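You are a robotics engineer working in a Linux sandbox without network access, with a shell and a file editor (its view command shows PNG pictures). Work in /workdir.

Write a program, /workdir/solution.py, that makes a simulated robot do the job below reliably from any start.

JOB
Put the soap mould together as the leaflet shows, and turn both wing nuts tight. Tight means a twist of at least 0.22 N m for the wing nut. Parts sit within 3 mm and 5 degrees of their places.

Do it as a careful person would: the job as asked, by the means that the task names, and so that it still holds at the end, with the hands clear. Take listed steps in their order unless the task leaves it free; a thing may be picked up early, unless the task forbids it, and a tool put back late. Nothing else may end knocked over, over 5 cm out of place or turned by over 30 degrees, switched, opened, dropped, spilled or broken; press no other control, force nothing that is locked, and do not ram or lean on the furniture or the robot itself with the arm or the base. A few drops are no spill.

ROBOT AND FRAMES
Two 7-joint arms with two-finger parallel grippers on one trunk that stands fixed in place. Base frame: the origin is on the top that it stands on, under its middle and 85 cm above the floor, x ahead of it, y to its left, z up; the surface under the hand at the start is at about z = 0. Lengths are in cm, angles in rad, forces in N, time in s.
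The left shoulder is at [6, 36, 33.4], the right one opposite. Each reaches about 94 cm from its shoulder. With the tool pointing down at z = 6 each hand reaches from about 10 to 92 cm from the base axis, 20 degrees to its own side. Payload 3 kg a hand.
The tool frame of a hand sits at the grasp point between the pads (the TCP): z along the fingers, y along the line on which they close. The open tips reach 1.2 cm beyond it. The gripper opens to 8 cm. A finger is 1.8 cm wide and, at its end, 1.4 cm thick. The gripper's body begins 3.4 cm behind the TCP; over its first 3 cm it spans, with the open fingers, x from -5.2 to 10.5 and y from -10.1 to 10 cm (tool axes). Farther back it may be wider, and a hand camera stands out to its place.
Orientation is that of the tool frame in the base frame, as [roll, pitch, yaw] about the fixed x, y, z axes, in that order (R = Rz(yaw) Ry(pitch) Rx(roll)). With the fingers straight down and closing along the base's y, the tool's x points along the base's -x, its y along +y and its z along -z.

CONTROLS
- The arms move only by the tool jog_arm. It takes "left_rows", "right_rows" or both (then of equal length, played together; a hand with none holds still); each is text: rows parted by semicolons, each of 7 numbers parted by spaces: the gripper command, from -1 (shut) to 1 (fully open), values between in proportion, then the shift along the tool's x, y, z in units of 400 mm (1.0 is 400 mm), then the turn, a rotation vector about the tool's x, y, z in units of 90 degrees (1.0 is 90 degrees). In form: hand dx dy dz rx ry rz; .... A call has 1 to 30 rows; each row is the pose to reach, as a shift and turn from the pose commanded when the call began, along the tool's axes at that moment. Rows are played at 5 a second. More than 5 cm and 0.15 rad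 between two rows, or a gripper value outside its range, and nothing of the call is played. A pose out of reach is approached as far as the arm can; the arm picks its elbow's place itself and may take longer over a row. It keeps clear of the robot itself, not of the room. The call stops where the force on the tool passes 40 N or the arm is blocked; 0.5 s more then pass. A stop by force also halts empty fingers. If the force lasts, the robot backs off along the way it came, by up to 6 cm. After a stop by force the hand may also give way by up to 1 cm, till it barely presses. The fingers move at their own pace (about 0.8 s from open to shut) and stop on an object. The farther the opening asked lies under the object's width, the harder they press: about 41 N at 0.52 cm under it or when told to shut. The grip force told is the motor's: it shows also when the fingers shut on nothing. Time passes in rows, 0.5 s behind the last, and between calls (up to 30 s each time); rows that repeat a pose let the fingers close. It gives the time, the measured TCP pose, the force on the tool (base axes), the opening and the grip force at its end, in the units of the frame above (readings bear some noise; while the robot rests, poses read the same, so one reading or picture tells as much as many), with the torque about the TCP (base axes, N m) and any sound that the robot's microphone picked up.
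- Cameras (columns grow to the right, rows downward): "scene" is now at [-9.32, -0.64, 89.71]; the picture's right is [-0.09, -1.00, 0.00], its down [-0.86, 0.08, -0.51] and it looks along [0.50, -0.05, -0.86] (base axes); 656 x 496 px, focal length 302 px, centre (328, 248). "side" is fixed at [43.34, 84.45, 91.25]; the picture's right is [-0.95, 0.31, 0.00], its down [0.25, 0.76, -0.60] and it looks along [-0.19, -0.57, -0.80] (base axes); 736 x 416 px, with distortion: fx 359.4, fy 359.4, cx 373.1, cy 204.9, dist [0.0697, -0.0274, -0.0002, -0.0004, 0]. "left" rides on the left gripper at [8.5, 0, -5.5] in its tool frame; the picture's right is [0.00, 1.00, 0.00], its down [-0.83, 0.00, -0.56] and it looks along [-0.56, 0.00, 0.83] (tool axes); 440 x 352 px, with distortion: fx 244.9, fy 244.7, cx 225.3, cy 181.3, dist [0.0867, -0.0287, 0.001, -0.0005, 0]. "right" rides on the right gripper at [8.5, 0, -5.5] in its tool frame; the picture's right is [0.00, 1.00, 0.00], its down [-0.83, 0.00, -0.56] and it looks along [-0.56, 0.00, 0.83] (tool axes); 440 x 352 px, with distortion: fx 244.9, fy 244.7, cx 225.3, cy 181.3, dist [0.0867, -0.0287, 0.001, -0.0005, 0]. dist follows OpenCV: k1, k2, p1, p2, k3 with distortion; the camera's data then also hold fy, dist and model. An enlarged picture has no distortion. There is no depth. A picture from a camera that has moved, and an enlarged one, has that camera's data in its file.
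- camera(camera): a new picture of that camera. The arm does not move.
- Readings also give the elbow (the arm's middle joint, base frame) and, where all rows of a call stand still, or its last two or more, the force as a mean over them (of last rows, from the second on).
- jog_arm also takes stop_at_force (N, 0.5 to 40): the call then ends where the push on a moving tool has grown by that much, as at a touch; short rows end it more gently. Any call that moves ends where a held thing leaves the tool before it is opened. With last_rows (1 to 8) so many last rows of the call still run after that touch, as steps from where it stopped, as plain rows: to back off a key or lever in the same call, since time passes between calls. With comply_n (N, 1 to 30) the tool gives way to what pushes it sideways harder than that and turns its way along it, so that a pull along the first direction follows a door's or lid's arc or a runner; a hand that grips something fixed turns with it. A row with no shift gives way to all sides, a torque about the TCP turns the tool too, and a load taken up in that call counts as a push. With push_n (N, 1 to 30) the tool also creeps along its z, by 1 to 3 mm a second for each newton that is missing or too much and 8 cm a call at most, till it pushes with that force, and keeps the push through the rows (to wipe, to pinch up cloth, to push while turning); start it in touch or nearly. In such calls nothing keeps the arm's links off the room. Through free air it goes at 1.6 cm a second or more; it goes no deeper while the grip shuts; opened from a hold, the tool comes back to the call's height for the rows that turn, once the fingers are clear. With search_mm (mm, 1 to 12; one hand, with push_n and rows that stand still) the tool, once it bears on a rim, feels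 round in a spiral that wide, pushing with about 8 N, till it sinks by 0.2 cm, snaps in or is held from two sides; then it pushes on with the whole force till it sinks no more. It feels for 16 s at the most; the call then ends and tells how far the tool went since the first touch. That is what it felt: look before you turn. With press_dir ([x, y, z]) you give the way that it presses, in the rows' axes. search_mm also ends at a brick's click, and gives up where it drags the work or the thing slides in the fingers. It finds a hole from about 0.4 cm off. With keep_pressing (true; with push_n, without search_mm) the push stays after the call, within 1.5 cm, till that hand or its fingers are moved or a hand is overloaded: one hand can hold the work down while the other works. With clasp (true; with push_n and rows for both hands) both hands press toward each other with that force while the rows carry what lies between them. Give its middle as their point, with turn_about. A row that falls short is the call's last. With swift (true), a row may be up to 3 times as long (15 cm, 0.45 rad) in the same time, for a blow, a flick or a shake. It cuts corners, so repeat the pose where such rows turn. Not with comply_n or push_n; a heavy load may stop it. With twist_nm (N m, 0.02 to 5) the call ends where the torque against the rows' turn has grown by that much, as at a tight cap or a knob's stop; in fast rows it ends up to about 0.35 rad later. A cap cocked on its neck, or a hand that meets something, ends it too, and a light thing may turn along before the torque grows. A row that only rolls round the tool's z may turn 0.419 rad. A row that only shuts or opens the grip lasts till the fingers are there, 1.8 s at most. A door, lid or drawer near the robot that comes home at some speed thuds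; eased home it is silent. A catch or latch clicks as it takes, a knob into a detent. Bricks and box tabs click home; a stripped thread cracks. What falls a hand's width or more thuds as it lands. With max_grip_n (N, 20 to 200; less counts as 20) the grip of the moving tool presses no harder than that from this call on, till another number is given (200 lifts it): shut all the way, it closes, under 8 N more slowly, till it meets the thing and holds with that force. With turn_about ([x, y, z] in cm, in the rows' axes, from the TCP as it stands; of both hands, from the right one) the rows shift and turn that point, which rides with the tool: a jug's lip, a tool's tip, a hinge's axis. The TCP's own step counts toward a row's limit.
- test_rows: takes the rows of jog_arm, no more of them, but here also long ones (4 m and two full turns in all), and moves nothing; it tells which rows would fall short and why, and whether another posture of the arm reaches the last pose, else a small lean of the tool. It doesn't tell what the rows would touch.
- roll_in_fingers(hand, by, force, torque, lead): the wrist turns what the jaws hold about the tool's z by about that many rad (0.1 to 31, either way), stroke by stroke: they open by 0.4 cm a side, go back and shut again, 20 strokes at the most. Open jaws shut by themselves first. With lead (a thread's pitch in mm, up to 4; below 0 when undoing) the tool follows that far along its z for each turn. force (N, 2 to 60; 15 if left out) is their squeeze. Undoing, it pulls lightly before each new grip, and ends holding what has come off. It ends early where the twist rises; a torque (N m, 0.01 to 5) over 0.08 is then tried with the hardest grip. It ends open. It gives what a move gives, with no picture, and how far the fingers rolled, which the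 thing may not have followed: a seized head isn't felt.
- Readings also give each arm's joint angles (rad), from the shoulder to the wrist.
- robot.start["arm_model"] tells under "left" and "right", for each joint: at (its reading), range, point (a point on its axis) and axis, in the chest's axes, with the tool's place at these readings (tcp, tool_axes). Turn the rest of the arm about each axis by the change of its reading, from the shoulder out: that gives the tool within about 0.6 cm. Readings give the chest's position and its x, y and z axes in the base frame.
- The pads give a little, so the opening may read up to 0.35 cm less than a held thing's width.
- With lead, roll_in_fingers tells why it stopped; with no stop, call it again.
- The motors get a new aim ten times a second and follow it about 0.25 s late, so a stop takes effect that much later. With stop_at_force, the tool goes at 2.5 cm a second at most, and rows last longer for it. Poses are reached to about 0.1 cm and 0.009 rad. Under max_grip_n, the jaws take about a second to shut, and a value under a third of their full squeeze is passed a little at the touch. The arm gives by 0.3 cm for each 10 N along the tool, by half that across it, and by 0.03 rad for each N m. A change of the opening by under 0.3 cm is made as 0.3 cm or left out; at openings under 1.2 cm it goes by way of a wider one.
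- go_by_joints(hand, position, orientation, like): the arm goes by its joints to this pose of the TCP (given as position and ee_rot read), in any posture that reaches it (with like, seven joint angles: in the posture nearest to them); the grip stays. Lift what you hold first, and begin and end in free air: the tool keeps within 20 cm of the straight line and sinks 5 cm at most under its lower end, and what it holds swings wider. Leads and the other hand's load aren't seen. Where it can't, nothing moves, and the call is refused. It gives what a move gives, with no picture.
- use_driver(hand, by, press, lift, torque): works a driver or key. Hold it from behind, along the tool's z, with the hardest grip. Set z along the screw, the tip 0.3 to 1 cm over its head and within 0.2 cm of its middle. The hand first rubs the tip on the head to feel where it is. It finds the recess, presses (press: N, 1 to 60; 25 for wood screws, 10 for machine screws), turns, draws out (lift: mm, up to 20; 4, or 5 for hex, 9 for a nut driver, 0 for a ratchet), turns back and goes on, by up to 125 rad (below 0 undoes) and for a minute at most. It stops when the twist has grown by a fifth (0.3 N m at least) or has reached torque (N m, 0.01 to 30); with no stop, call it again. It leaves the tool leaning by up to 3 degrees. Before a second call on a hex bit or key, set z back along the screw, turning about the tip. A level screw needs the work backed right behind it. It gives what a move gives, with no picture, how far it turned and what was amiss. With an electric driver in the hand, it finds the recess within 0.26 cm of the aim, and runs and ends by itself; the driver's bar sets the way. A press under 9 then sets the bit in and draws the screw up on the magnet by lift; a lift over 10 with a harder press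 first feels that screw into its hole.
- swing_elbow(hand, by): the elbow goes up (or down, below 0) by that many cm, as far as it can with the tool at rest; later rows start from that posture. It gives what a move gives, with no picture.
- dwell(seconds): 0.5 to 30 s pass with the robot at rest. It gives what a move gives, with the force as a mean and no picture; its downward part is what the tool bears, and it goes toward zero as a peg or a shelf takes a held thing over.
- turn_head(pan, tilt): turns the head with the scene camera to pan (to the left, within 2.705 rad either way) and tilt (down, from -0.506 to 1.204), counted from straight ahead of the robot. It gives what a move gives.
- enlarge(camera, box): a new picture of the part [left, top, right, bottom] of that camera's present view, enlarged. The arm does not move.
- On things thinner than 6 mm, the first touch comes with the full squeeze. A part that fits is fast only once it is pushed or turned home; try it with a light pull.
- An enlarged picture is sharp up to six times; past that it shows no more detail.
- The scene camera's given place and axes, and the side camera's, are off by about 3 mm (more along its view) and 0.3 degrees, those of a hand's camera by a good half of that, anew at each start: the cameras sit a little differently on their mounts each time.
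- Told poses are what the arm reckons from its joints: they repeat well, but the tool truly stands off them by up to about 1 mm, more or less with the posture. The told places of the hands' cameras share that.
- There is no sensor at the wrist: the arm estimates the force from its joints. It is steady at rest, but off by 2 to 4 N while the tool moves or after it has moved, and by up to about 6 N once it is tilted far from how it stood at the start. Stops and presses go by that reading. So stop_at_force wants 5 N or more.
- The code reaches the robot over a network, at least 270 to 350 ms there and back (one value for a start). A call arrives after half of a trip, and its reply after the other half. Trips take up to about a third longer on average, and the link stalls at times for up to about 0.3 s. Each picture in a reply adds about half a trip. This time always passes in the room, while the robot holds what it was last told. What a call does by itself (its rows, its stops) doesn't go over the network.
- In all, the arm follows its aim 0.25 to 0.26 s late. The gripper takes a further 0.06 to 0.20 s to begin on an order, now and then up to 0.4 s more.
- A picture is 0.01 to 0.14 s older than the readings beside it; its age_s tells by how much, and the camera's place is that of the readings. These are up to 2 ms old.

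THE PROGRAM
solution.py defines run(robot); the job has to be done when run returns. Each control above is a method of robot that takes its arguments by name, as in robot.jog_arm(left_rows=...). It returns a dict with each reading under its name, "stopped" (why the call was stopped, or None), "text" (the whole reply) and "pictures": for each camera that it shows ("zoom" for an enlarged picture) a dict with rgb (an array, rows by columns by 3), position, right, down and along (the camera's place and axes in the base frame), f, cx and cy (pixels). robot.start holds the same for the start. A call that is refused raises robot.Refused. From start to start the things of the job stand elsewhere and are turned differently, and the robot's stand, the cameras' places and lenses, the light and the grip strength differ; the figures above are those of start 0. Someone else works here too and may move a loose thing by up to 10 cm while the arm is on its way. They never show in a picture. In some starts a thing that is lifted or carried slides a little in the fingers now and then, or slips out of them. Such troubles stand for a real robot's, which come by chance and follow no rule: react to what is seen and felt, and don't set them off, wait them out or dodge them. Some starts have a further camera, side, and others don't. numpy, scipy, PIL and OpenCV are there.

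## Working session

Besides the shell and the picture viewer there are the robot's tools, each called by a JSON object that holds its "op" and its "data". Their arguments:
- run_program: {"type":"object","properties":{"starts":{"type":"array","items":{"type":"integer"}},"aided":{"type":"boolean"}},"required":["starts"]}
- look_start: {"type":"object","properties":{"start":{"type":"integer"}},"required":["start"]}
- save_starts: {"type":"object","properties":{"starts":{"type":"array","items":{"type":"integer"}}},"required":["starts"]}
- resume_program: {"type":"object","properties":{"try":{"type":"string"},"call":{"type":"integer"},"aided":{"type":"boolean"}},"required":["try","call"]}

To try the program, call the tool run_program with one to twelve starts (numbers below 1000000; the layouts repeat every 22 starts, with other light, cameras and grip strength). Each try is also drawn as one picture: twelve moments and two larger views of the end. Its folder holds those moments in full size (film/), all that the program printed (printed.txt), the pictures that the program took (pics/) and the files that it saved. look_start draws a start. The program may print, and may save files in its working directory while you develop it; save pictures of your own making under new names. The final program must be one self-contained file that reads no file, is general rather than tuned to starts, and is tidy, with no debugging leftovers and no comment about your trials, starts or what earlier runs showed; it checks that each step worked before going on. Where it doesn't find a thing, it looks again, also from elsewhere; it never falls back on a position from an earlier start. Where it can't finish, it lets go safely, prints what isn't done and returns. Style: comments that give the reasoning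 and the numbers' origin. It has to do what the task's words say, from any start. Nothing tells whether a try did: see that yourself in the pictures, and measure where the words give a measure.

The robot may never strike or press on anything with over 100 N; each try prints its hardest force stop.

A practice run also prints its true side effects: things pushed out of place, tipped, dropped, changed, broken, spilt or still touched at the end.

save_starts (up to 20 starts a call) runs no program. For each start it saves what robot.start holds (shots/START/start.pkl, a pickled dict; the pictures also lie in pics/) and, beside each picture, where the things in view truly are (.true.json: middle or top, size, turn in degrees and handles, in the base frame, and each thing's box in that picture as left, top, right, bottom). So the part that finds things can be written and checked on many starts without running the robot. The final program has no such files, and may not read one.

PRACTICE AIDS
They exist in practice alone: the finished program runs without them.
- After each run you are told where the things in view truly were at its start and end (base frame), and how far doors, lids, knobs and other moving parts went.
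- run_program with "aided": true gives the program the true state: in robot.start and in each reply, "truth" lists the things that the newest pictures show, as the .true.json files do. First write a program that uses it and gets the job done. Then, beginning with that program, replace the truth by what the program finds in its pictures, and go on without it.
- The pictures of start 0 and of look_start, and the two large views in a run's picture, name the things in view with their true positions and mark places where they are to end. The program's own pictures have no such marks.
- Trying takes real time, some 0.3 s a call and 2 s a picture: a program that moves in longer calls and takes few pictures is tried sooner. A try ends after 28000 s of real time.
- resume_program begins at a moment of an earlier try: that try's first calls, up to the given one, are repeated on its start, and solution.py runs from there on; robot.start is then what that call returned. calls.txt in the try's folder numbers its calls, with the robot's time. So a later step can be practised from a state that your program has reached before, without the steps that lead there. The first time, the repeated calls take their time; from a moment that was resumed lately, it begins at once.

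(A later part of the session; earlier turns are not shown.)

```bash
cd /workdir && cat dev/src/60_plans.py dev/src/70_hands.py dev/src/80_job.py
```

```text
# ----------------------------------------------------------------------------
# Choosing how to take a part
# ----------------------------------------------------------------------------

Grasp = collections.namedtuple("Grasp", "tool width cost")  # tool: its pose in the part's frame
Plan = collections.namedtuple("Plan", "arm part grasp target cost")


def opening_for(width):
    """4 mm to spare on each side. Under 1.2 cm the jaws would go by way of a wider opening."""
    return max(width + 0.8, 1.25)


@functools.cache
def grasps(kind):
    """The ways to hold a kind of part."""
    shape, found = SHAPES[kind], []
    (length, thickness, height), all_round = shape.high - shape.low, range(-180, 180, 10)

    def add(point, closing, straight, width, tilts, cost=0.0, pads=((0, 0),)):
        """Fingers along `straight`, or tilted about the line of closing. `point` lies at one of
        `pads`, which are places on the pad: along the tool's x and z."""
        for tilt, side, (aside, ahead) in itertools.product(tilts, (1, -1), pads):
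            tool = tool_pose(point, side * closing, carry(turn(closing, tilt * DEG), straight)) @ shift(-aside, 0, -ahead)
            found.append(Grasp(tool, width, cost + abs(aside) + ahead ** 2))

    if kind == "wing nut":
        # Only the wings' tips give a hold that leaves the hole free.
        add((0, 0, 1.8), X, -Z, 4.1, all_round, pads=list(itertools.product((0, -0.35, 0.35), (0.15, 0.45, 0.7))))
    elif kind == "clamp block":
        for level, (closing, width) in itertools.product((1.1, 2.7, 4.5), ((Y, 2.6), (X, 3.6))):
            add((0, 0, level), closing, -Z, width, all_round, pads=((0, 0), (0, 0.6)))
        add((0.65, 0, 4.9), X, -Z, 4.9, all_round, 0.3, pads=((0, 0), (0, 0.4)))
    else:
        # The pads lie between the notches: on a whole tooth, and in the mould within a cell
        # or, half off the board's end, outside the sides.
        places = (2.1, 6.4) if kind in ("side", "long divider") else (2.7, 3.3, 7.55)
        for place, way in itertools.product(places, (1, -1)):
            cost = 0.15 * place + (place > 7)
            for depth in (0.35, 0.05):
                add((way * place, 0, height - depth), Y, -Z, thickness, range(-45, 46, 15), cost + 0.35 - depth)
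            add((way * place, 0, 0.35), Y, Z, thickness, range(-45, 46, 15), cost)
            for face in (1, -1):
                # A flat board is taken by its edges, with the tips just short of what it lies on.
                add((way * place, face * (thickness / 2 - 1.3), height / 2), Z, face * Y, height, [0], cost)
        if kind in ("end", "cross divider"):
            # Their tops are plain: only an end in the camera's view tells if they slide in the fingers.
            ends = [(length / 2, 0, height), (-length / 2, 0, height)]
            for k, grasp in enumerate(found):
                local = carry(inv(grasp.tool @ CAMERA), ends)
                found[k] = grasp._replace(cost=grasp.cost + 3 * (np.abs(local[:, 1] / local[:, 2]).min() > 0.6))
    hands = np.array([grasp.tool @ hand_boxes(opening_for(grasp.width)) for grasp in found])
    return [grasp for grasp, room in zip(found, clearance(hands, shape.boxes)) if room > 0.1]


def crowding(obstacles, tools, widths):
    """What it costs to come down to these tool poses with open fingers; inf where the hand would touch."""
    opened = {width: hand_boxes(opening_for(width)) for width in set(widths)}
    hands = np.array(tools)[:, None] @ np.array([opened[width] for width in widths])
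    fingers, body = np.full((2, len(hands)), 2.0)
    for height in (0, 1.5, 3, 5):
        free = (fingers > 0.04) & (body > 0.3)
        for room, boxes in ((fingers, hands[free, :6]), (body, hands[free, 6:])):
            room[free] = np.minimum(room[free], clearance(lifted(boxes, height), obstacles, 2))
    cost = 3 * np.maximum(0, 0.5 - fingers) + np.maximum(0, 1.5 - body)
    return np.where((fingers > 0.04) & (body > 0.3), cost, np.inf)


def slant(tool, where=np.eye(4)):
    """What it costs that the tool does not point down; inf from a little past level on."""
    angle = np.arccos(np.clip(-where[2, :3] @ tool[:3, 2], -1, 1))
    return angle / (35 * DEG) if angle < 101 * DEG else np.inf


def ways_to_take(bench, part):
    """The grasps for which there is room where a part lies, with their costs."""
    choice = [grasp for grasp in grasps(part.kind) if slant(grasp.tool, part.pose) < 2]
    if not choice:
        return []
    costs = crowding(bench.boxes((part,)), [part.pose @ grasp.tool for grasp in choice], [grasp.width for grasp in choice])
    return [(cost + grasp.cost + 0.5 * slant(grasp.tool, part.pose), grasp)
            for cost, grasp in zip(costs, choice) if cost < np.inf]


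def plan_move(arms, part, targets):
    """The easiest way for one arm to take a part to one of `targets`, pairs of cost and pose; or None."""
    obstacles = arms[0].bench.boxes((part,))
    pairs = ((cost + extra + slant(grasp.tool, target), grasp, target)
             for cost, grasp in ways_to_take(arms[0].bench, part) for extra, target in targets)
    pairs = sorted((pair for pair in pairs if pair[0] < np.inf), key=lambda pair: pair[0])
    best, reaches, tried = Plan(None, part, None, None, np.inf), {}, 0
    for first in range(0, len(pairs), 300):
        batch = pairs[first:first + 300]
        if batch[0][0] > best.cost or tried > 150:
            break
        costs = crowding(obstacles, [target @ grasp.tool for _, grasp, target in batch], [pair[1].width for pair in batch])
        costs += [pair[0] for pair in batch]
        for k, arm in itertools.product(costs.argsort()[:40], arms):
            _, grasp, target = batch[k]
            cost = costs[k] + 0.5 * (arm is not arms[0])  # changing arms takes two long moves
            if cost + 0.3 < best.cost:
                if (arm, id(grasp)) not in reaches:
                    reaches[arm, id(grasp)] = arm.posture(part.pose @ grasp.tool)
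                joints, strain = reaches[arm, id(grasp)]
                if cost + strain < best.cost:
                    tried += 1
                    cost += strain + arm.posture(target @ grasp.tool, joints)[1]
                    best = min(best, Plan(arm, part, grasp, target, cost), key=lambda plan: plan.cost)
    return best if best.arm else None


def seat_poses(bench, kind, seat):
    """The poses of a part that count as being in its seat."""
    count = {"clamp block": 1, "wing nut": 12}.get(kind, 2)
    return [(0, bench.frame @ seat @ turn(Z, 2 * np.pi * k / count)) for k in range(count)]


def set_down_poses(bench, part):
    """Costs and poses for a block or a nut on a level, free spot between the robot and the base."""
    spots = carry(bench.frame, list(itertools.product((-23, -20, -13), range(-27, 16, 3), [0])))
    spots[:, 2] = bench.floor(spots)
    pads = np.array([box((x - 2.5, x + 2.5), (y - 2.5, y + 2.5), (1.5, 5)) for x, y, _ in spots])
    room = np.minimum(clearance(pads[:, None], bench.stand[1:], 12) - 4, clearance(
        pads[:, None], np.concatenate([other.boxes for other in bench.parts if other is not part]), 8))
    costs = 0.02 * np.linalg.norm(spots - part.middle, axis=1) + 0.3 * (8 - room)
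    # A nut let go 20 degrees off upright rocks onto its foot: it topples only from 40 on.
    # Lying is a step on the way, for a part that is upside down or hemmed in.
    leans = [(abs(lean) / 15, turn(X, lean * DEG)) for lean in ((0, -10, 10, -20, 20) if part.kind == "wing nut" else [0])]
    leans += [(8, turn(X, side * 90 * DEG)) for side in (1, -1)]
    leans += [(8, turn(Y, -90 * DEG))] * (part.kind == "clamp block")
    poses = []
    for k, yaw, (extra, lean) in itertools.product(costs.argsort()[:6], np.arange(12) * 30 * DEG, leans):
        turned = turn(Z, yaw) @ lean @ pose(-part.shape.middle)
        poses.append((costs[k] + extra, pose(spots[k] - carry(turned, part.shape.corners)[:, 2].min() * Z) @ turned))
    return poses


# ----------------------------------------------------------------------------
# Taking and placing
# ----------------------------------------------------------------------------

class Lost(Setback):
    """A part is not where it was thought to be."""

    def __init__(self, part, how):
        super().__init__(f"the {part.kind} {how}")
        self.part = part


def lower(arm, goal, force=8):
    """Straight to a tool pose and 3 mm on, as the arm gives that much, unless something stops
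    the tool. Returns how far short of the pose it is then."""
    way = unit(goal[:3, 3] - arm.pose[:3, 3])
    arm.line(pose(0.3 * way) @ goal @ inv(arm.pose) @ arm.aim, stride=0.4, stop_at_force=force)
    return (goal[:3, 3] - arm.pose[:3, 3]) @ way


def check_grip(arm):
    """The jaws stay apart by the part's width, less the give of the pads, while they hold it."""
    part = arm.held
    if not max(arm.grasp.width - 0.45, 0.15) < arm.width < arm.grasp.width + 0.3:
        arm.held = None
        raise Lost(part, "is not in the fingers")


def look_at_hold(arm, picture):
    """Measures how the part lies in the fingers. The pads keep it in their plane."""
    part = arm.held
    for reach in (0.25, 0.7):
        where, support = verify(part.kind, arm.pose @ arm.hold, [picture], [], (0.3, 0.05, 0.3, 0.003, 0.08, 0.01),
                                reach, arm.pose[:3, :3])
        if support > 0.4:
            arm.hold, part.pose = inv(arm.pose) @ where, where
            return
    raise Setback(f"the {part.kind} does not lie in the fingers as it should")


def take(plan):
    """Takes the part and lifts it clear."""
    arm, part, grasp = plan.arm, plan.part, plan.grasp
    arm.other.park()
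    arm.grip(opening_for(grasp.width))
    arm.travel(arm.above(part.pose @ grasp.tool, 5))
    # It may have been moved since it was seen, but it still rests at the same height.
    picture = snap(arm, np.r_[carry(part.pose, part.shape.corners), around(part.middle, 3.5)])
    where, support = verify(part.kind, part.pose, [picture], arm.bench.hiders((part,)),
                            (0.2, 0.2, 0.02, 0.01, 0.01, 0.05), 0.35)
    if support < 0.4:
        raise Lost(part, "is no longer where it was")
    part.pose = where
    goal = where @ grasp.tool
    arm.line(lifted(goal, 2.5))
    stopped = arm.line(goal @ inv(arm.pose) @ arm.aim, stride=0.5, stop_at_force=8)
    if stopped and gap(goal, arm.pose)[0] > 0.3:
        raise Lost(part, "was not found by the fingers")
    if stopped:
        arm.line(lifted(arm.aim, 0.1))  # off the floor, so that the fingers can slide
    arm.grip(0)
    arm.held, arm.grasp, arm.hold = part, grasp, inv(grasp.tool)
    check_grip(arm)
    arm.line(arm.above(arm.aim, 2), stride=1.5)
    check_grip(arm)


def let_go(arm):
    """Opens the fingers and rises clear of the part."""
    part, arm.held = arm.held, None
    part.pose = arm.pose @ arm.hold
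    arm.grip(opening_for(arm.grasp.width))
    arm.line(arm.above(arm.aim, 5), stride=2)


def bring(arm, target, height):
    """Carries the held part to some height over a pose, and measures its hold there."""
    arm.travel(arm.above(target @ inv(arm.hold), height))
    check_grip(arm)
    look_at_hold(arm, snap(arm))


def set_down(plan):
    """Puts the held part on the table or the board."""
    arm, part = plan.arm, plan.part
    bring(arm, plan.target, 3)
    goal = plan.target @ inv(arm.hold)
    arm.line(lifted(goal, 1))
    lower(arm, goal, 5)
    check_grip(arm)
    let_go(arm)
    if part.pose[2, 2] > 0.8:
        part.pose = pose(plan.target[:3, 3]) @ turn(Z, yaw_of(plan.target))


# How far over its seat each kind first meets the mould.
ENTRY = {"side": BASE_TOP - GROOVE_FLOOR, "long divider": BASE_TOP - GROOVE_FLOOR, "end": MOULD_TOP - BASE_TOP,
         "cross divider": MOULD_TOP - BASE_TOP, "clamp block": STUD_TOP - BASE_TOP, "wing nut": STUD_TOP - THREAD_TOP}


def put_in(plan):
    """Puts the held part into its seat, steering by pictures that show both it and the base."""
    arm, part, bench = plan.arm, plan.part, plan.arm.bench
    seat, entry = inv(bench.frame) @ plan.target, ENTRY[part.kind]
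    bring(arm, plan.target, entry + 2)
    arm.line(lifted(plan.target, entry + 1.5) @ inv(arm.hold))
    for height in (0.8, 0.3):
        picture = snap(arm)
        look_at_hold(arm, picture)
        frame, _ = fit_pose(BASE, bench.frame, [picture], (0.1, 0.1, 0.05, 0.002, 0.002, 0.005), bench.hiders()[1:], 0.25)
        goal = frame @ seat @ inv(arm.hold)
        # Going on from the commanded pose takes out what the arm is off by.
        arm.line(lifted(goal, entry + height) @ inv(arm.pose) @ arm.aim)
    short = lower(arm, goal)
    if short > entry - 0.25:
        arm.play([arm.aim] * 2, push_n=10, search_mm=3, press_dir=(-arm.aim[2, :3]).tolist())
        short = arm.pose[2, 3] - goal[2, 3]
    check_grip(arm)
    if short > 0.2:
        raise Setback(f"the {part.kind} stopped {10 * short:.0f} mm over its seat")
    let_go(arm)
    part.pose, part.seat = plan.target, seat


# ----------------------------------------------------------------------------
# The job
# ----------------------------------------------------------------------------

QUARTER = turn(Z, 90 * DEG)
# The leaflet's steps: each part's kind and its seat in the frame of the mould. A nut goes as
# far as the start of its thread; a block's lip points at the middle.
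LEAFLET = ([("side", shift(x, 0, GROOVE_FLOOR) @ QUARTER) for x in (SIDE_X, -SIDE_X)]
           + [("long divider", shift(0, 0, GROOVE_FLOOR) @ QUARTER)]
           + [("end", shift(0, y, BASE_TOP)) for y in (END_Y, -END_Y)]
           + [("cross divider", shift(0, y, BASE_TOP)) for y in (0, CELL_Y, -CELL_Y)]
           + [("clamp block", shift(0, way * STUD_Y, BASE_TOP) @ turn(Z, -way * 90 * DEG)) for way in (1, -1)]
           + [("wing nut", shift(0, y, THREAD_TOP)) for y in (STUD_Y, -STUD_Y)])
KIT = collections.Counter(kind for kind, _ in LEAFLET)
# Places for the camera that between them look behind everything on the bench.
OUTLOOKS = [(31, -3, 50), (28, -20, 42), (30, 16, 42), (42, -6, 42)]


class Job:
    def __init__(self, robot):
        readings, self.bench = dict(robot.start), Bench()
        self.left, self.right = (Arm(robot, side, readings, self.bench) for side in ("left", "right"))
        self.left.other, self.right.other = self.right, self.left

    @property
    def arms(self):
        """Both arms, the one that is over the bench first."""
        return sorted((self.left, self.right), key=lambda arm: abs(arm.pose[1, 3]))

    def loose(self, kind):
        return [part for part in self.bench.parts if part.kind == kind and part.seat is None]

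    def missing(self, kind):
        return KIT[kind] - sum(part.kind == kind for part in self.bench.parts)

    # Finding things

    def survey(self):
        """Finds the base, measures both cameras on it and finds the parts."""
        bench = self.bench
        for arm in self.arms:
            arm.line(shift(-8, 0, max(4, 38 - arm.aim[2, 3])) @ arm.aim)
        for eye in OUTLOOKS:
            overlook(self.left, eye)
            picture = mosaic(self.left)
            frame, support = find_base(picture)
            if support > 0.45:
                break
        else:
            raise Setback("the base is nowhere to be seen")
        bench.frame = frame
        bench.parts = [Part(kind, frame @ slot) for kind, slot in SLOTS]
        calibrate(self.left, [picture])
        picture.wood = self.left.wood
        for part, (_, slot) in zip(bench.parts, SLOTS):
            part.pose = bench.frame @ slot
        bench.parts = [part for part in bench.parts if verify(
            part.kind, part.pose, [picture], bench.hiders((part,)), (0.3, 0.05, 0.02, 0.02, 0.005, 0.005), 0.3)[1] > 0.45]
        self.search(picture)
        calibrate(self.right)

    def search(self, picture):
        """Looks closely at whatever in a wide picture may be a missing part."""
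        bench = self.bench
        guesses = {kind: [Part(kind, where) for where, score in sightings(kind, picture, bench) if score > 0.35]
                   for kind in KIT if self.missing(kind)}
        likely = {kind: parts[:self.missing(kind)] for kind, parts in guesses.items()}
        bench.parts += sum(likely.values(), [])  # to keep the hand off them meanwhile
        for kind, parts in guesses.items():
            for part in parts[:len(likely[kind]) + 2]:
                if part in bench.parts:
                    bench.parts.remove(part)
                if self.missing(kind):
                    self.confirm(part)

    def confirm(self, part):
        """Adds a part to the known ones if close pictures show it near its pose."""
        pictures = close_ups([arm for arm in self.arms if arm.wood is not None], part.middle, part.shape.size / 2)
        part.pose, support = recognise(part.kind, pictures, part.middle, self.bench)
        if support > 0.48:
            self.bench.parts.append(part)

    def find(self, kind):
        """Looks from one place after another until no part of a kind is missing."""
        for eye in OUTLOOKS:
            if self.missing(kind):
                overlook(self.left, eye)
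                self.search(mosaic(self.left))
        if not self.loose(kind):
            raise Setback(f"no {kind} is to be seen")

    # Putting together

    def fit_next(self, kind, seat):
        """One go at a step of the leaflet; tells whether the part is in."""
        self.find(kind)
        plans = [plan_move(self.arms, part, seat_poses(self.bench, kind, seat)) for part in self.loose(kind)]
        if any(plans):
            plan = min(filter(None, plans), key=lambda plan: plan.cost)
            take(plan)
            put_in(plan)
            return True
        if SHAPES[kind].size < 10:
            plans = [plan_move(self.arms, part, set_down_poses(self.bench, part)) for part in self.loose(kind)]
            if any(plans):
                plan = min(filter(None, plans), key=lambda plan: plan.cost)
                take(plan)
                set_down(plan)
                return False
        raise Setback(f"there is no way to take the {kind}")

    def recover(self, setback):
        print(f"Setback: {setback}")
        for arm in self.arms:
            if arm.held:
                raise setback
            if arm.pose[2, 3] < 20:
                arm.grip(max(arm.opening, opening_for(arm.width)))
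                arm.line(arm.above(arm.aim, 5))
        if isinstance(setback, Lost):
            self.bench.parts.remove(setback.part)

    def assemble(self):
        for kind, seat in LEAFLET:
            for _ in range(5):
                try:
                    if self.fit_next(kind, seat):
                        break
                except Setback as setback:
                    self.recover(setback)
            else:
                raise Setback(f"the {kind} is not in")


def run(robot):
    job = Job(robot)
    try:
        job.survey()
        job.assemble()
    except Setback as setback:
        print(f"Not done: {setback}")
```

```bash
cd /workdir && cat dev/src/30_vision.py dev/src/35_search.py
```

```text
# ----------------------------------------------------------------------------
# Pictures, and fitting a shape's edges to them
# ----------------------------------------------------------------------------

CUBE = Shape([slab((-1, 1), (-1, 1), (-1, 1))], 1)
# Hue is told as log(red / green) and log(blue / green), less those of the base's wood, which takes
# out the camera's cast. For each kind: its hue in light, in shade, and the spread about that line.
HUES = {"side": ((0, 0), (0.17, -0.33), 0.04), "long divider": ((-0.22, 0.33), (-0.07, 0.11), 0.04),
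        "end": ((0.13, -0.02), (0.16, -0.14), 0.04), "cross divider": ((-0.8, 0.72), (-0.5, 0.53), 0.1),
        "clamp block": ((0.09, 0.1), (0.16, 0), 0.04), "wing nut": ((-0.24, 0.32), (-0.12, 0.22), 0.035)}


def hue(rgb):
    logs = np.log(rgb + 3)
    return logs[..., ::2] - logs[..., 1:2]


class Picture:
    """An enlarged picture of a hand's camera; these have no distortion."""

    def __init__(self, shot, mount, fingers, wood=None):
        self.told = pose(shot["position"], Rotation.from_matrix(
            np.c_[shot["right"], shot["down"], shot["along"]]).as_matrix())
        self.camera = self.told @ mount
        self.focal, self.centre = shot["f"], np.array([shot["cx"], shot["cy"]]) - 0.5
        self.rgb = cv2.GaussianBlur(np.asarray(shot["rgb"], np.float32), (0, 0), 0.7)
        self.size = np.array(self.rgb.shape[1::-1])
        self.fingers = [(CUBE, finger) for finger in fingers]
        self.wood = wood

    @property
    def eye(self):
        return self.camera[:3, 3]

    def pixels(self, local):
        """Where points given in the camera's own frame show."""
        return self.focal * local[..., :2] / np.maximum(local[..., 2:], 0.5) + self.centre

    def project(self, points):
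        return self.pixels(carry(inv(self.camera), points))

    def rays(self, pixels):
        return unit(np.insert((pixels - self.centre) / self.focal, 2, 1, axis=-1)) @ self.camera[:3, :3].T

    def scale(self, point):
        """Pixels for a cm at a point."""
        return self.focal / max(carry(inv(self.camera), point)[2], 5)

    def shows(self, pixels):
        return ((pixels > 3) & (pixels < self.size - 4)).all(-1)

    def colours(self, pixels):
        if not pixels.size:
            return np.zeros((*pixels.shape[:-1], 3))
        flat = pixels.reshape(len(pixels), -1, 2).astype(np.float32)
        found = cv2.remap(self.rgb, flat, None, cv2.INTER_LINEAR, borderMode=cv2.BORDER_REPLICATE)
        return found.reshape(*pixels.shape[:-1], 3)

    def likeness(self, kind, rgb):
        """How much some colours are like those of a kind of part (0 to 1)."""
        lit, shaded, spread_ = map(np.array, HUES[kind])
        off, way = hue(rgb) - self.wood - lit, shaded - lit
        off -= np.clip(off @ way / (way @ way), 0, 1)[..., None] * way
        return np.exp(-0.5 * (off ** 2).sum(-1) / spread_ ** 2)

    def sees(self, points, hiders):
        """Which points are in the picture and behind none of `hiders`, pairs of shape and pose."""
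        seen = self.shows(self.project(points))
        for shape, where in [*hiders, *self.fingers]:
            back = np.linalg.inv(where)
            seen[seen] = ~shape.hides(carry(back, points[seen]), carry(back, self.eye))
        return seen

    def edges_of(self, shape, where, hiders):
        """The shape's edge points that show, and the direction across each in the picture."""
        facing = (shape.faces * (carry(inv(where), self.eye) - shape.points)[:, None]).sum(2) > 0
        index = np.flatnonzero(~shape.smooth | (facing[:, 0] != facing[:, 1]))
        index = index[self.sees(carry(where, shape.points[index]), [(shape, where), *hiders])]
        points = shape.points[index]
        along = unit(self.project(carry(where, points + 0.01 * shape.ways[index])) - self.project(carry(where, points)))
        return points, along[:, ::-1] * (-1, 1)

    def find_edges(self, pixels, across, reach):
        """How far across from each pixel the likeliest edge lies, and how clear it is (0 to 1)."""
        steps = np.arange(-np.ceil(reach) - 2, np.ceil(reach) + 3)
        aside = np.array([-2, 0, 2])[:, None, None] * (across[:, ::-1] * (-1, 1))[:, None, None]
        profile = self.colours(pixels[:, None, None] + aside + steps[:, None] * across[:, None, None]).mean(1)
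        # Contrast counts against the brightness, so that edges in shade weigh the same.
        slope = np.linalg.norm(profile[:, 2:] - profile[:, :-2], axis=2) / (profile.mean((1, 2))[:, None] + 25)
        before, peak, after = slope[:, :-2], slope[:, 1:-1], slope[:, 2:]
        offset = steps[2:-2] + np.clip(0.5 * (after - before) / np.maximum(2 * peak - before - after, 1e-6), -1, 1)
        clear = np.where((peak >= before) & (peak > after), np.clip((peak - 0.04) / (peak + 0.04), 0, 1), 0)
        best = np.arange(len(pixels)), (clear / (1 + (1.5 * offset / reach) ** 2)).argmax(1)
        return offset[best], clear[best]


def fit_edges(shape, pictures, seen_from, slack, hiders=(), reach=0.3):
    """Finds the values that lay a shape's edges on those in the pictures.

    `seen_from(values)` gives the shape's pose in each camera's frame; `slack` is how far each value
    may be expected to lie from zero, and `reach` how many cm the edges may be off at first.
    """
    slack = np.asarray(slack, float)
    values = np.zeros(len(slack))
    for narrow in (1, 0.6, 0.35, 0.2, 0.1):
        matches = []
        for picture, local in zip(pictures, seen_from(values)):
            where = picture.camera @ local
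            scale = picture.scale(carry(where, shape.middle))
            points, across = picture.edges_of(shape, where, hiders)
            pixels, span = picture.pixels(carry(local, points)), max(2.0, narrow * reach * scale)
            offset, clear = picture.find_edges(pixels, across, span)
            # Neighbours on an edge err together: a picture counts for 30 points at most.
            trust = clear / (0.4 + 0.01 * scale) ** 2 * min(1, 30 / max(len(points), 1))
            matches.append((points, across, (pixels * across).sum(1) + offset, trust, np.full(len(points), span / 3)))

        def misses(values):
            return np.concatenate([(picture.pixels(carry(local, points)) * across).sum(1) - found for
                                   picture, local, (points, across, found, _, _) in zip(pictures, seen_from(values), matches)])

        trust, tolerance = (np.concatenate([match[k] for match in matches]) for k in (3, 4))
        for loosen in (3, 1.5, 1):
            miss = misses(values)
            slopes = np.array([misses(values + 1e-4 * step) - miss for step in np.eye(len(values))]) / 1e-4
            weighted = slopes * trust / (1 + (miss / (loosen * tolerance)) ** 2)
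            values = values - np.linalg.solve(weighted @ slopes.T + np.diag(slack ** -2), weighted @ miss + values / slack ** 2)
    return values


def fit_pose(shape, guess, pictures, slack, hiders=(), reach=0.3, axes=np.eye(3)):
    """The pose near `guess` that fits the pictures, and how well they support it (0 to 1).

    `slack` is how far the guess may be off, along and about `axes`.
    """
    pivot = pose(carry(guess, shape.middle), axes)

    def placed(values):
        return pivot @ from_step(values[:6]) @ inv(pivot) @ guess

    # The arm stands up to 1 mm off, differently from one place to the next. The newest picture
    # rules, as the hand acts from there; the older ones may shift a little.
    def seen_from(values):
        shifts = np.r_[values[6:], 0, 0].reshape(-1, 2)
        return [shift(*moved) @ inv(picture.camera) @ placed(values) for picture, moved in zip(pictures, shifts)]

    values = fit_edges(shape, pictures, seen_from, [*slack] + [0.06] * (2 * len(pictures) - 2), hiders, reach)
    support = np.concatenate([edge_support(shape, picture.camera @ local, picture, hiders)
                              for picture, local in zip(pictures, seen_from(values))])
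    return placed(values), support.sum() / max(len(support), 20)


def edge_support(shape, where, picture, hiders=()):
    """For each of a shape's edge points in view, how well an edge of the picture lies on it (0 to 1)."""
    points, across = picture.edges_of(shape, where, hiders)
    near = 1 + 0.04 * picture.scale(carry(where, shape.middle))
    offset, clear = picture.find_edges(picture.project(carry(where, points)), across, near)
    return clear * np.clip(2 - 2 * np.abs(offset) / near, 0, 1)


# ----------------------------------------------------------------------------
# Searching a picture for a shape
# ----------------------------------------------------------------------------

def directions(count):
    """Unit vectors spread evenly over the sphere (a golden spiral)."""
    z, angle = 1 - (2 * np.arange(count) + 1) / count, np.arange(count) * np.pi * (3 - np.sqrt(5))
    return np.c_[np.sqrt(1 - z * z) * np.cos(angle), np.sqrt(1 - z * z) * np.sin(angle), z]


VIEWS = directions(300)


@functools.cache
def templates(shape):
    """For each of VIEWS, points that show from there: 24 on edges that run lengthwise,
    24 on the other edges and 16 on faces."""
    def some(which, count):
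        return np.flatnonzero(which)[np.linspace(0, which.sum() - 1, count).astype(int)]

    edges, spots = [], []
    for eye in shape.middle + 40 * VIEWS:
        facing = (shape.faces * (eye - shape.points)[:, None]).sum(2) > 0
        shown = (~shape.smooth | (facing[:, 0] != facing[:, 1])) & ~shape.hides(shape.points, eye)
        lengthwise = np.abs(shape.ways[:, 0]) > 0.8
        edges.append(np.r_[some(shown & lengthwise, 24), some(shown & ~lengthwise, 24)])
        spots.append(some(~shape.hides(shape.spots, eye), 16))
    return np.array(edges), np.array(spots)


class Sweep:
    """A picture made ready for sliding one shape over it."""

    def __init__(self, picture, kind, point, reach, bench):
        self.picture, self.shape = picture, SHAPES.get(kind, BASE)
        likeness = picture.likeness(kind, picture.rgb) if kind in HUES else np.ones(picture.rgb.shape[:2])
        # Parts that are known already account for the edges and colours where they show.
        unknown = np.ones(picture.rgb.shape[:2], np.float32)
        for each in itertools.chain(*(part.boxes for part in bench.parts)):
            corners = picture.project(carry(each, CUBE.corners))
            cv2.fillConvexPoly(unknown, cv2.convexHull(np.int32(corners.round())), 0.2)
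        # Coarse enough to forgive the steps between turns: 50 px for a nut, 115 for a side.
        self.shrink = min(1, (30 / self.shape.size + 4) / picture.scale(point))
        rgb, likeness, unknown = (cv2.resize(each, None, fx=self.shrink, fy=self.shrink, interpolation=cv2.INTER_AREA)
                                  for each in (picture.rgb, likeness, unknown))
        # For 8 directions, how clear an edge lies across each within a pixel of every place.
        dx, dy = (cv2.Sobel(rgb, cv2.CV_32F, *order) / 4 for order in ((1, 0), (0, 1)))
        slopes = np.array([np.linalg.norm(np.cos(angle) * dx + np.sin(angle) * dy, axis=2)
                           for angle in np.arange(8) * np.pi / 8]) / (cv2.blur(rgb.mean(2), (5, 5)) + 25)
        slopes = np.maximum(0, slopes - 1.5 * np.roll(slopes, 4, 0) - 0.03)
        layers = [cv2.GaussianBlur(cv2.dilate(slope / (slope + 0.08), np.ones((3, 3))), (0, 0), 0.8) for slope in slopes]
        self.half = int(reach * self.shrink * picture.scale(point)) + 1
        self.width = 2 * self.half + 1
        layers = np.uint8(255 * np.array(layers + [likeness]) * cv2.erode(unknown, np.ones((3, 3))))
        layers = np.pad(layers, [(0, 0)] + [(self.width,) * 2] * 2)
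        self.windows = np.lib.stride_tricks.sliding_window_view(layers, (self.width,) * 2, (1, 2))

    def slide(self, turns, point):
        """For each turn, the best score within reach of a point, and the ray to the shape's middle there."""
        picture, shape = self.picture, self.shape

        def pixels(points):
            return (picture.project(point + (points - shape.middle) @ turns.transpose(0, 2, 1)) + 0.5) * self.shrink - 0.5

        def means(layers, places):
            corners = places.round().astype(int) + self.width - self.half
            columns, rows = np.clip(corners, 0, np.array(self.windows.shape[2:0:-1]) - 1).T
            return sum(self.windows[index].astype(np.uint16) for index in zip(layers.T, rows, columns)) / (255 * len(rows))

        edges, spots = (each[((picture.eye - point) @ turns @ VIEWS.T).argmax(1)] for each in templates(shape))
        places = pixels(shape.points[edges])
        along = pixels(shape.points[edges] + 0.01 * shape.ways[edges]) - places
        layers = (np.arctan2(along[..., 1], along[..., 0]) * 8 / np.pi + 4).round().astype(int) % 8
        # Long straight lines are everywhere: the ends and notches have to show as well.
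        outline = np.sqrt(means(layers[:, :24], places[:, :24]) * means(layers[:, 24:], places[:, 24:]))
        colour = means(np.full(spots.shape, 8), pixels(shape.spots[spots]))
        scores = (outline * (0.3 + 0.7 * np.sqrt(colour))).reshape(len(turns), -1)
        moves = np.c_[np.divmod(scores.argmax(1), self.width)][:, ::-1] - self.half
        return scores.max(1), picture.rays(picture.project(point) + moves / self.shrink)


def turns_of(kind, ups):
    """The ways for a part to lie with one of `ups`, in its own frame, upward.

    The yaws lie so close that none of its points is over 0.4 cm off the nearest.
    """
    if kind != "clamp block":
        ups = ups[ups[:, 1] >= 0]  # the others look the same after half a turn
    count = 72 if SHAPES[kind].size > 10 else 24
    level = Rotation.from_euler("zy", np.c_[-np.arctan2(ups[:, 1], ups[:, 0]), -np.arccos(ups[:, 2])]).as_matrix()
    yaws = Rotation.from_euler("z", np.arange(count)[:, None] * 2 * np.pi / count).as_matrix()
    return (yaws[:, None] @ level).reshape(-1, 3, 3)


def likely_turns(kind, resting):
    """The turns in which a part rests on a level top, or else those in which it may lean as well."""
    ups = np.r_[np.eye(3), -np.eye(3)] if resting else np.r_[np.eye(3), -np.eye(3), directions(200)]
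    return turns_of(kind, ups[np.abs(ups[:, 0]) < 0.4] if SHAPES[kind].size > 10 else ups)


def sightings(kind, picture, bench):
    """Poses in which a wide picture may show a part that is not yet known, and their scores, the best first."""
    shape, turns = SHAPES[kind], likely_turns(kind, resting=True)
    rises = -((shape.corners - shape.middle) @ turns[:, 2].T).min(0)
    sweep = Sweep(picture, kind, np.array([30, 0, 2]), 3.5, bench)
    tops = np.concatenate([bench.frame @ [BOARD, BASE.boxes[0]]]
                          + [part.boxes for part in bench.parts if part.seat is not None])
    solids = np.concatenate([bench.stand, bench.frame @ SURROUNDINGS, tops] + [part.boxes for part in bench.parts])
    found = []
    for x, y in itertools.product(np.arange(6, 60, 6), np.arange(-54, 55, 6)):
        # It may lie on the table, on the board or on what stands of the mould.
        below = tops[clearance(tops[:, None], box((x - 3, x + 3), (y - 3, y + 3), (0, 9))[None]) < 0]
        for floor in {0, *np.round(below[:, 2, 3] + np.abs(below[:, 2, :3]).sum(1), 1)}:
            point = np.array([x, y, floor + 1.2])
            if picture.shows(picture.project(point)):
                scores, rays = sweep.slide(turns, point)
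                best = scores.argmax()
                middle = picture.eye + rays[best] * (floor + rises[best] - picture.eye[2]) / rays[best, 2]
                where = pose(middle, turns[best]) @ pose(-shape.middle)
                if clearance(where @ shape.boxes, solids) > -1:
                    found.append((scores[best], where, middle))
    found.sort(key=lambda each: -each[0])
    found = [(score, where) for k, (score, where, middle) in enumerate(found)
             if all(np.linalg.norm((middle - better)[:2]) > 2 for _, _, better in found[:k])]
    fits = [(score, *verify(kind, where, [picture], bench.hiders())) for score, where in found[:10]]
    return sorted(((where, np.sqrt(score * support)) for score, where, support in fits), key=lambda fit: -fit[1])


def colour_support(kind, where, pictures, hiders):
    """How much the faces of a part that would show there have its colour (0 to 1)."""
    spots = carry(where, SHAPES[kind].spots)
    likeness = np.concatenate([picture.likeness(kind, picture.colours(picture.project(
        spots[picture.sees(spots, [(SHAPES[kind], where), *hiders])]))) for picture in pictures])
    return likeness.sum() / max(len(likeness), 5)


def verify(kind, guess, pictures, hiders, slack=(0.4, 0.4, 0.4, 0.1, 0.1, 0.1), reach=0.5, axes=np.eye(3)):
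    """Fits a part to the pictures from a guess; tells how well its edges and colour agree."""
    where, support = fit_pose(SHAPES[kind], guess, pictures, slack, hiders, reach, axes)
    return where, support * min(1, 0.4 + 2 * colour_support(kind, where, pictures, hiders))


def recognise(kind, pictures, point, bench):
    """The pose near a point that best fits close pictures from different sides, and how well."""
    shape, turns, hiders = SHAPES[kind], likely_turns(kind, resting=False), bench.hiders()
    scores, rays = map(np.array, zip(*[Sweep(picture, kind, point, 2.5, bench).slide(turns, point) for picture in pictures]))
    # The middle lies where the rays of the pictures come nearest to each other.
    square = np.eye(3) - rays[..., :, None] * rays[..., None, :]
    eyes = np.array([picture.eye for picture in pictures])[:, None, :, None]
    middles = np.linalg.solve(square.sum(0) + 0.01 * np.eye(3), (square @ eyes).sum(0) + 0.01 * point[:, None])
    sunk = -((shape.corners - shape.middle) @ turns[:, 2].T).min(0) - middles[:, 2, 0]
    score = scores.mean(0) - 0.1 * (np.linalg.norm(square @ (middles - eyes), axis=(2, 3)).max(0) + np.maximum(0, sunk))
    fits = []
    for _ in range(8):
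        best = score.argmax()
        guess = pose(middles[best, :, 0], turns[best]) @ pose(-shape.middle)
        fits.append(verify(kind, guess, pictures, hiders))
        score[(turns * turns[best]).sum((1, 2)) > 1 + 2 * np.cos(12 * DEG)] = -1
    return max(fits, key=lambda fit: fit[1])


def find_base(picture):
    """The mould's frame as one picture from high above tells it, and how well that fits."""
    turns = Rotation.from_euler("z", np.arange(-45, 46, 3)[:, None] * DEG).as_matrix()
    point = picture.eye * (1, 1, 0) + BASE.middle
    scores, rays = Sweep(picture, "base", point, 22, Bench()).slide(turns, point)
    ray = rays[scores.argmax()]
    guess = pose(picture.eye + ray * (point - picture.eye)[2] / ray[2], turns[scores.argmax()]) @ pose(-BASE.middle)
    return fit_pose(BASE, guess, [picture], (1, 1, 0.05, 0.001, 0.001, 0.05), reach=1)


def wood_hue(picture, frame):
    """The hue of the base's top, between its grooves."""
    spots = list(itertools.product((-7.2, -3, 3, 7.2), range(-10, 11, 2), [BASE_TOP]))
    return np.median(hue(picture.colours(picture.project(carry(frame, spots)))), 0)


def fit_base(guess, pictures, hiders):
    """The mould's frame, and the camera's mount, from pictures taken with the hand turned differently."""
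    def frame(values):
        return guess @ shift(*values[:3]) @ turn(Z, values[3])

    def seen_from(values):
        shifts = values[10:].reshape(-1, 3)
        return [shift(*moved) @ inv(picture.told @ from_step(values[4:10])) @ frame(values)
                for picture, moved in zip(pictures, shifts)]

    # The board lies flat on the table. The mount may be 2 mm and 0.2 degrees off, the arm 0.5 mm.
    slack = [1, 1, 0.05, 0.02] + [0.25] * 3 + [0.004] * 3 + [0.04] * (3 * len(pictures))
    values = fit_edges(BASE, pictures, seen_from, slack, hiders, reach=0.7)
    return frame(values), from_step(values[4:10])
```

```bash
cd /workdir && cat dev/pl.py dev/p1.py dev/build.sh dev/py
```

```text
from ds import *
import mock0,os
def setup(n):
    f=f'/workdir/dev/cache_{n}.pkl'
    if not os.path.exists(f):
        d=cal(n); job=Job(mock0.Mock(n)); b=job.bench; b.frame=d['frame']; b.parts=bench_of(d).parts
        groups={}
        for t,s,p in d['pics']:
            if t[0]=='part': groups.setdefault((t[1],tuple(t[2])),[]).append(p)
        for (kind,m),ps in groups.items():
            w,q=recognise(kind,ps,np.array(m),b); w[2,3]+=(b.floor(carry(w,SHAPES[kind].corners))-carry(w,SHAPES[kind].corners)[:,2]).max(); b.parts.append(Part(kind,w))
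        for k,t in d['parts']:
            if k=='clamp block' and not any(np.linalg.norm(p.middle-t['centre'])<1.5 for p in b.parts): b.parts.append(Part(k,guess_of(k,t)))
        pickle.dump((b.frame,[(p.kind,p.pose) for p in b.parts]),open(f,'wb'))
    job=Job(mock0.Mock(n)); job.bench.frame,ps=pickle.load(open(f,'rb')); job.bench.parts=[Part(*p) for p in ps]
    return job,job.bench
tl=lambda T: round(np.arctan2(T[2,0],-T[2,2])/DEG)
def why(b,part,T,w):
    ob=b.boxes((part,)); out=[]
    c=np.min([[clearance(ob[:,None],h[None]) for h in lifted(T,z)@hand_boxes(opening_for(w))] for z in(0,1.5,3,5)],0)
    for nm,cc,o in(('f',c[:6],0),('b',c[6:],6)):
        i,j=np.unravel_index(cc.argmin(),cc.shape); out.append(f"{nm}{i+o}:{cc.min():.2f}@{(ob[j][:3,3]-b.frame[:3,3]).round().astype(int).tolist()}")
    return ' '.join(out)
def show(p):
    if p is None: return 'NONE'
    t=p.part.pose@p.grasp.tool; u=p.target@p.grasp.tool
    return f"{p.arm.side[0]} c{p.cost:.1f} s{p.grasp.tool[0,3]:.1f} w{p.grasp.width} tilt {tl(t)}->{tl(u)} up{p.target[2,2]:.2f} at {p.target[:2,3].round()}"
from pl import *
for n in map(int,sys.argv[1:]):
    job,b=setup(n)
    print('==',n)
    for kind,seat in LEAFLET:
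      for _ in range(3):
        t0=time.time()
        plans=[plan_move(job.arms,p,seat_poses(b,kind,seat)) for p in job.loose(kind)]
        direct=any(plans)
        if not direct and SHAPES[kind].size<10: plans=[plan_move(job.arms,p,set_down_poses(b,p)) for p in job.loose(kind)]
        p=min(filter(None,plans),key=lambda p:p.cost,default=None)
        if len(sys.argv)<4 or not direct or p.cost>4.5: print('  ',kind,'' if direct else 'VIA',show(p),round(time.time()-t0,1))
        if p is None: break
        p.part.pose=p.target if direct or p.target[2,2]<.8 else pose(p.target[:3,3])@turn(Z,yaw_of(p.target))
        if direct: p.part.seat=seat; break
#!/bin/bash
# build.sh [extra file appended]
cd /workdir; cat dev/src/*.py > dev/lib.py; cat dev/lib.py $@ > solution.py
#!/bin/bash
/workdir/dev/build.sh $EXTRA
PYTHONPATH=/workdir/dev:$PYTHONPATH python "$@"
```

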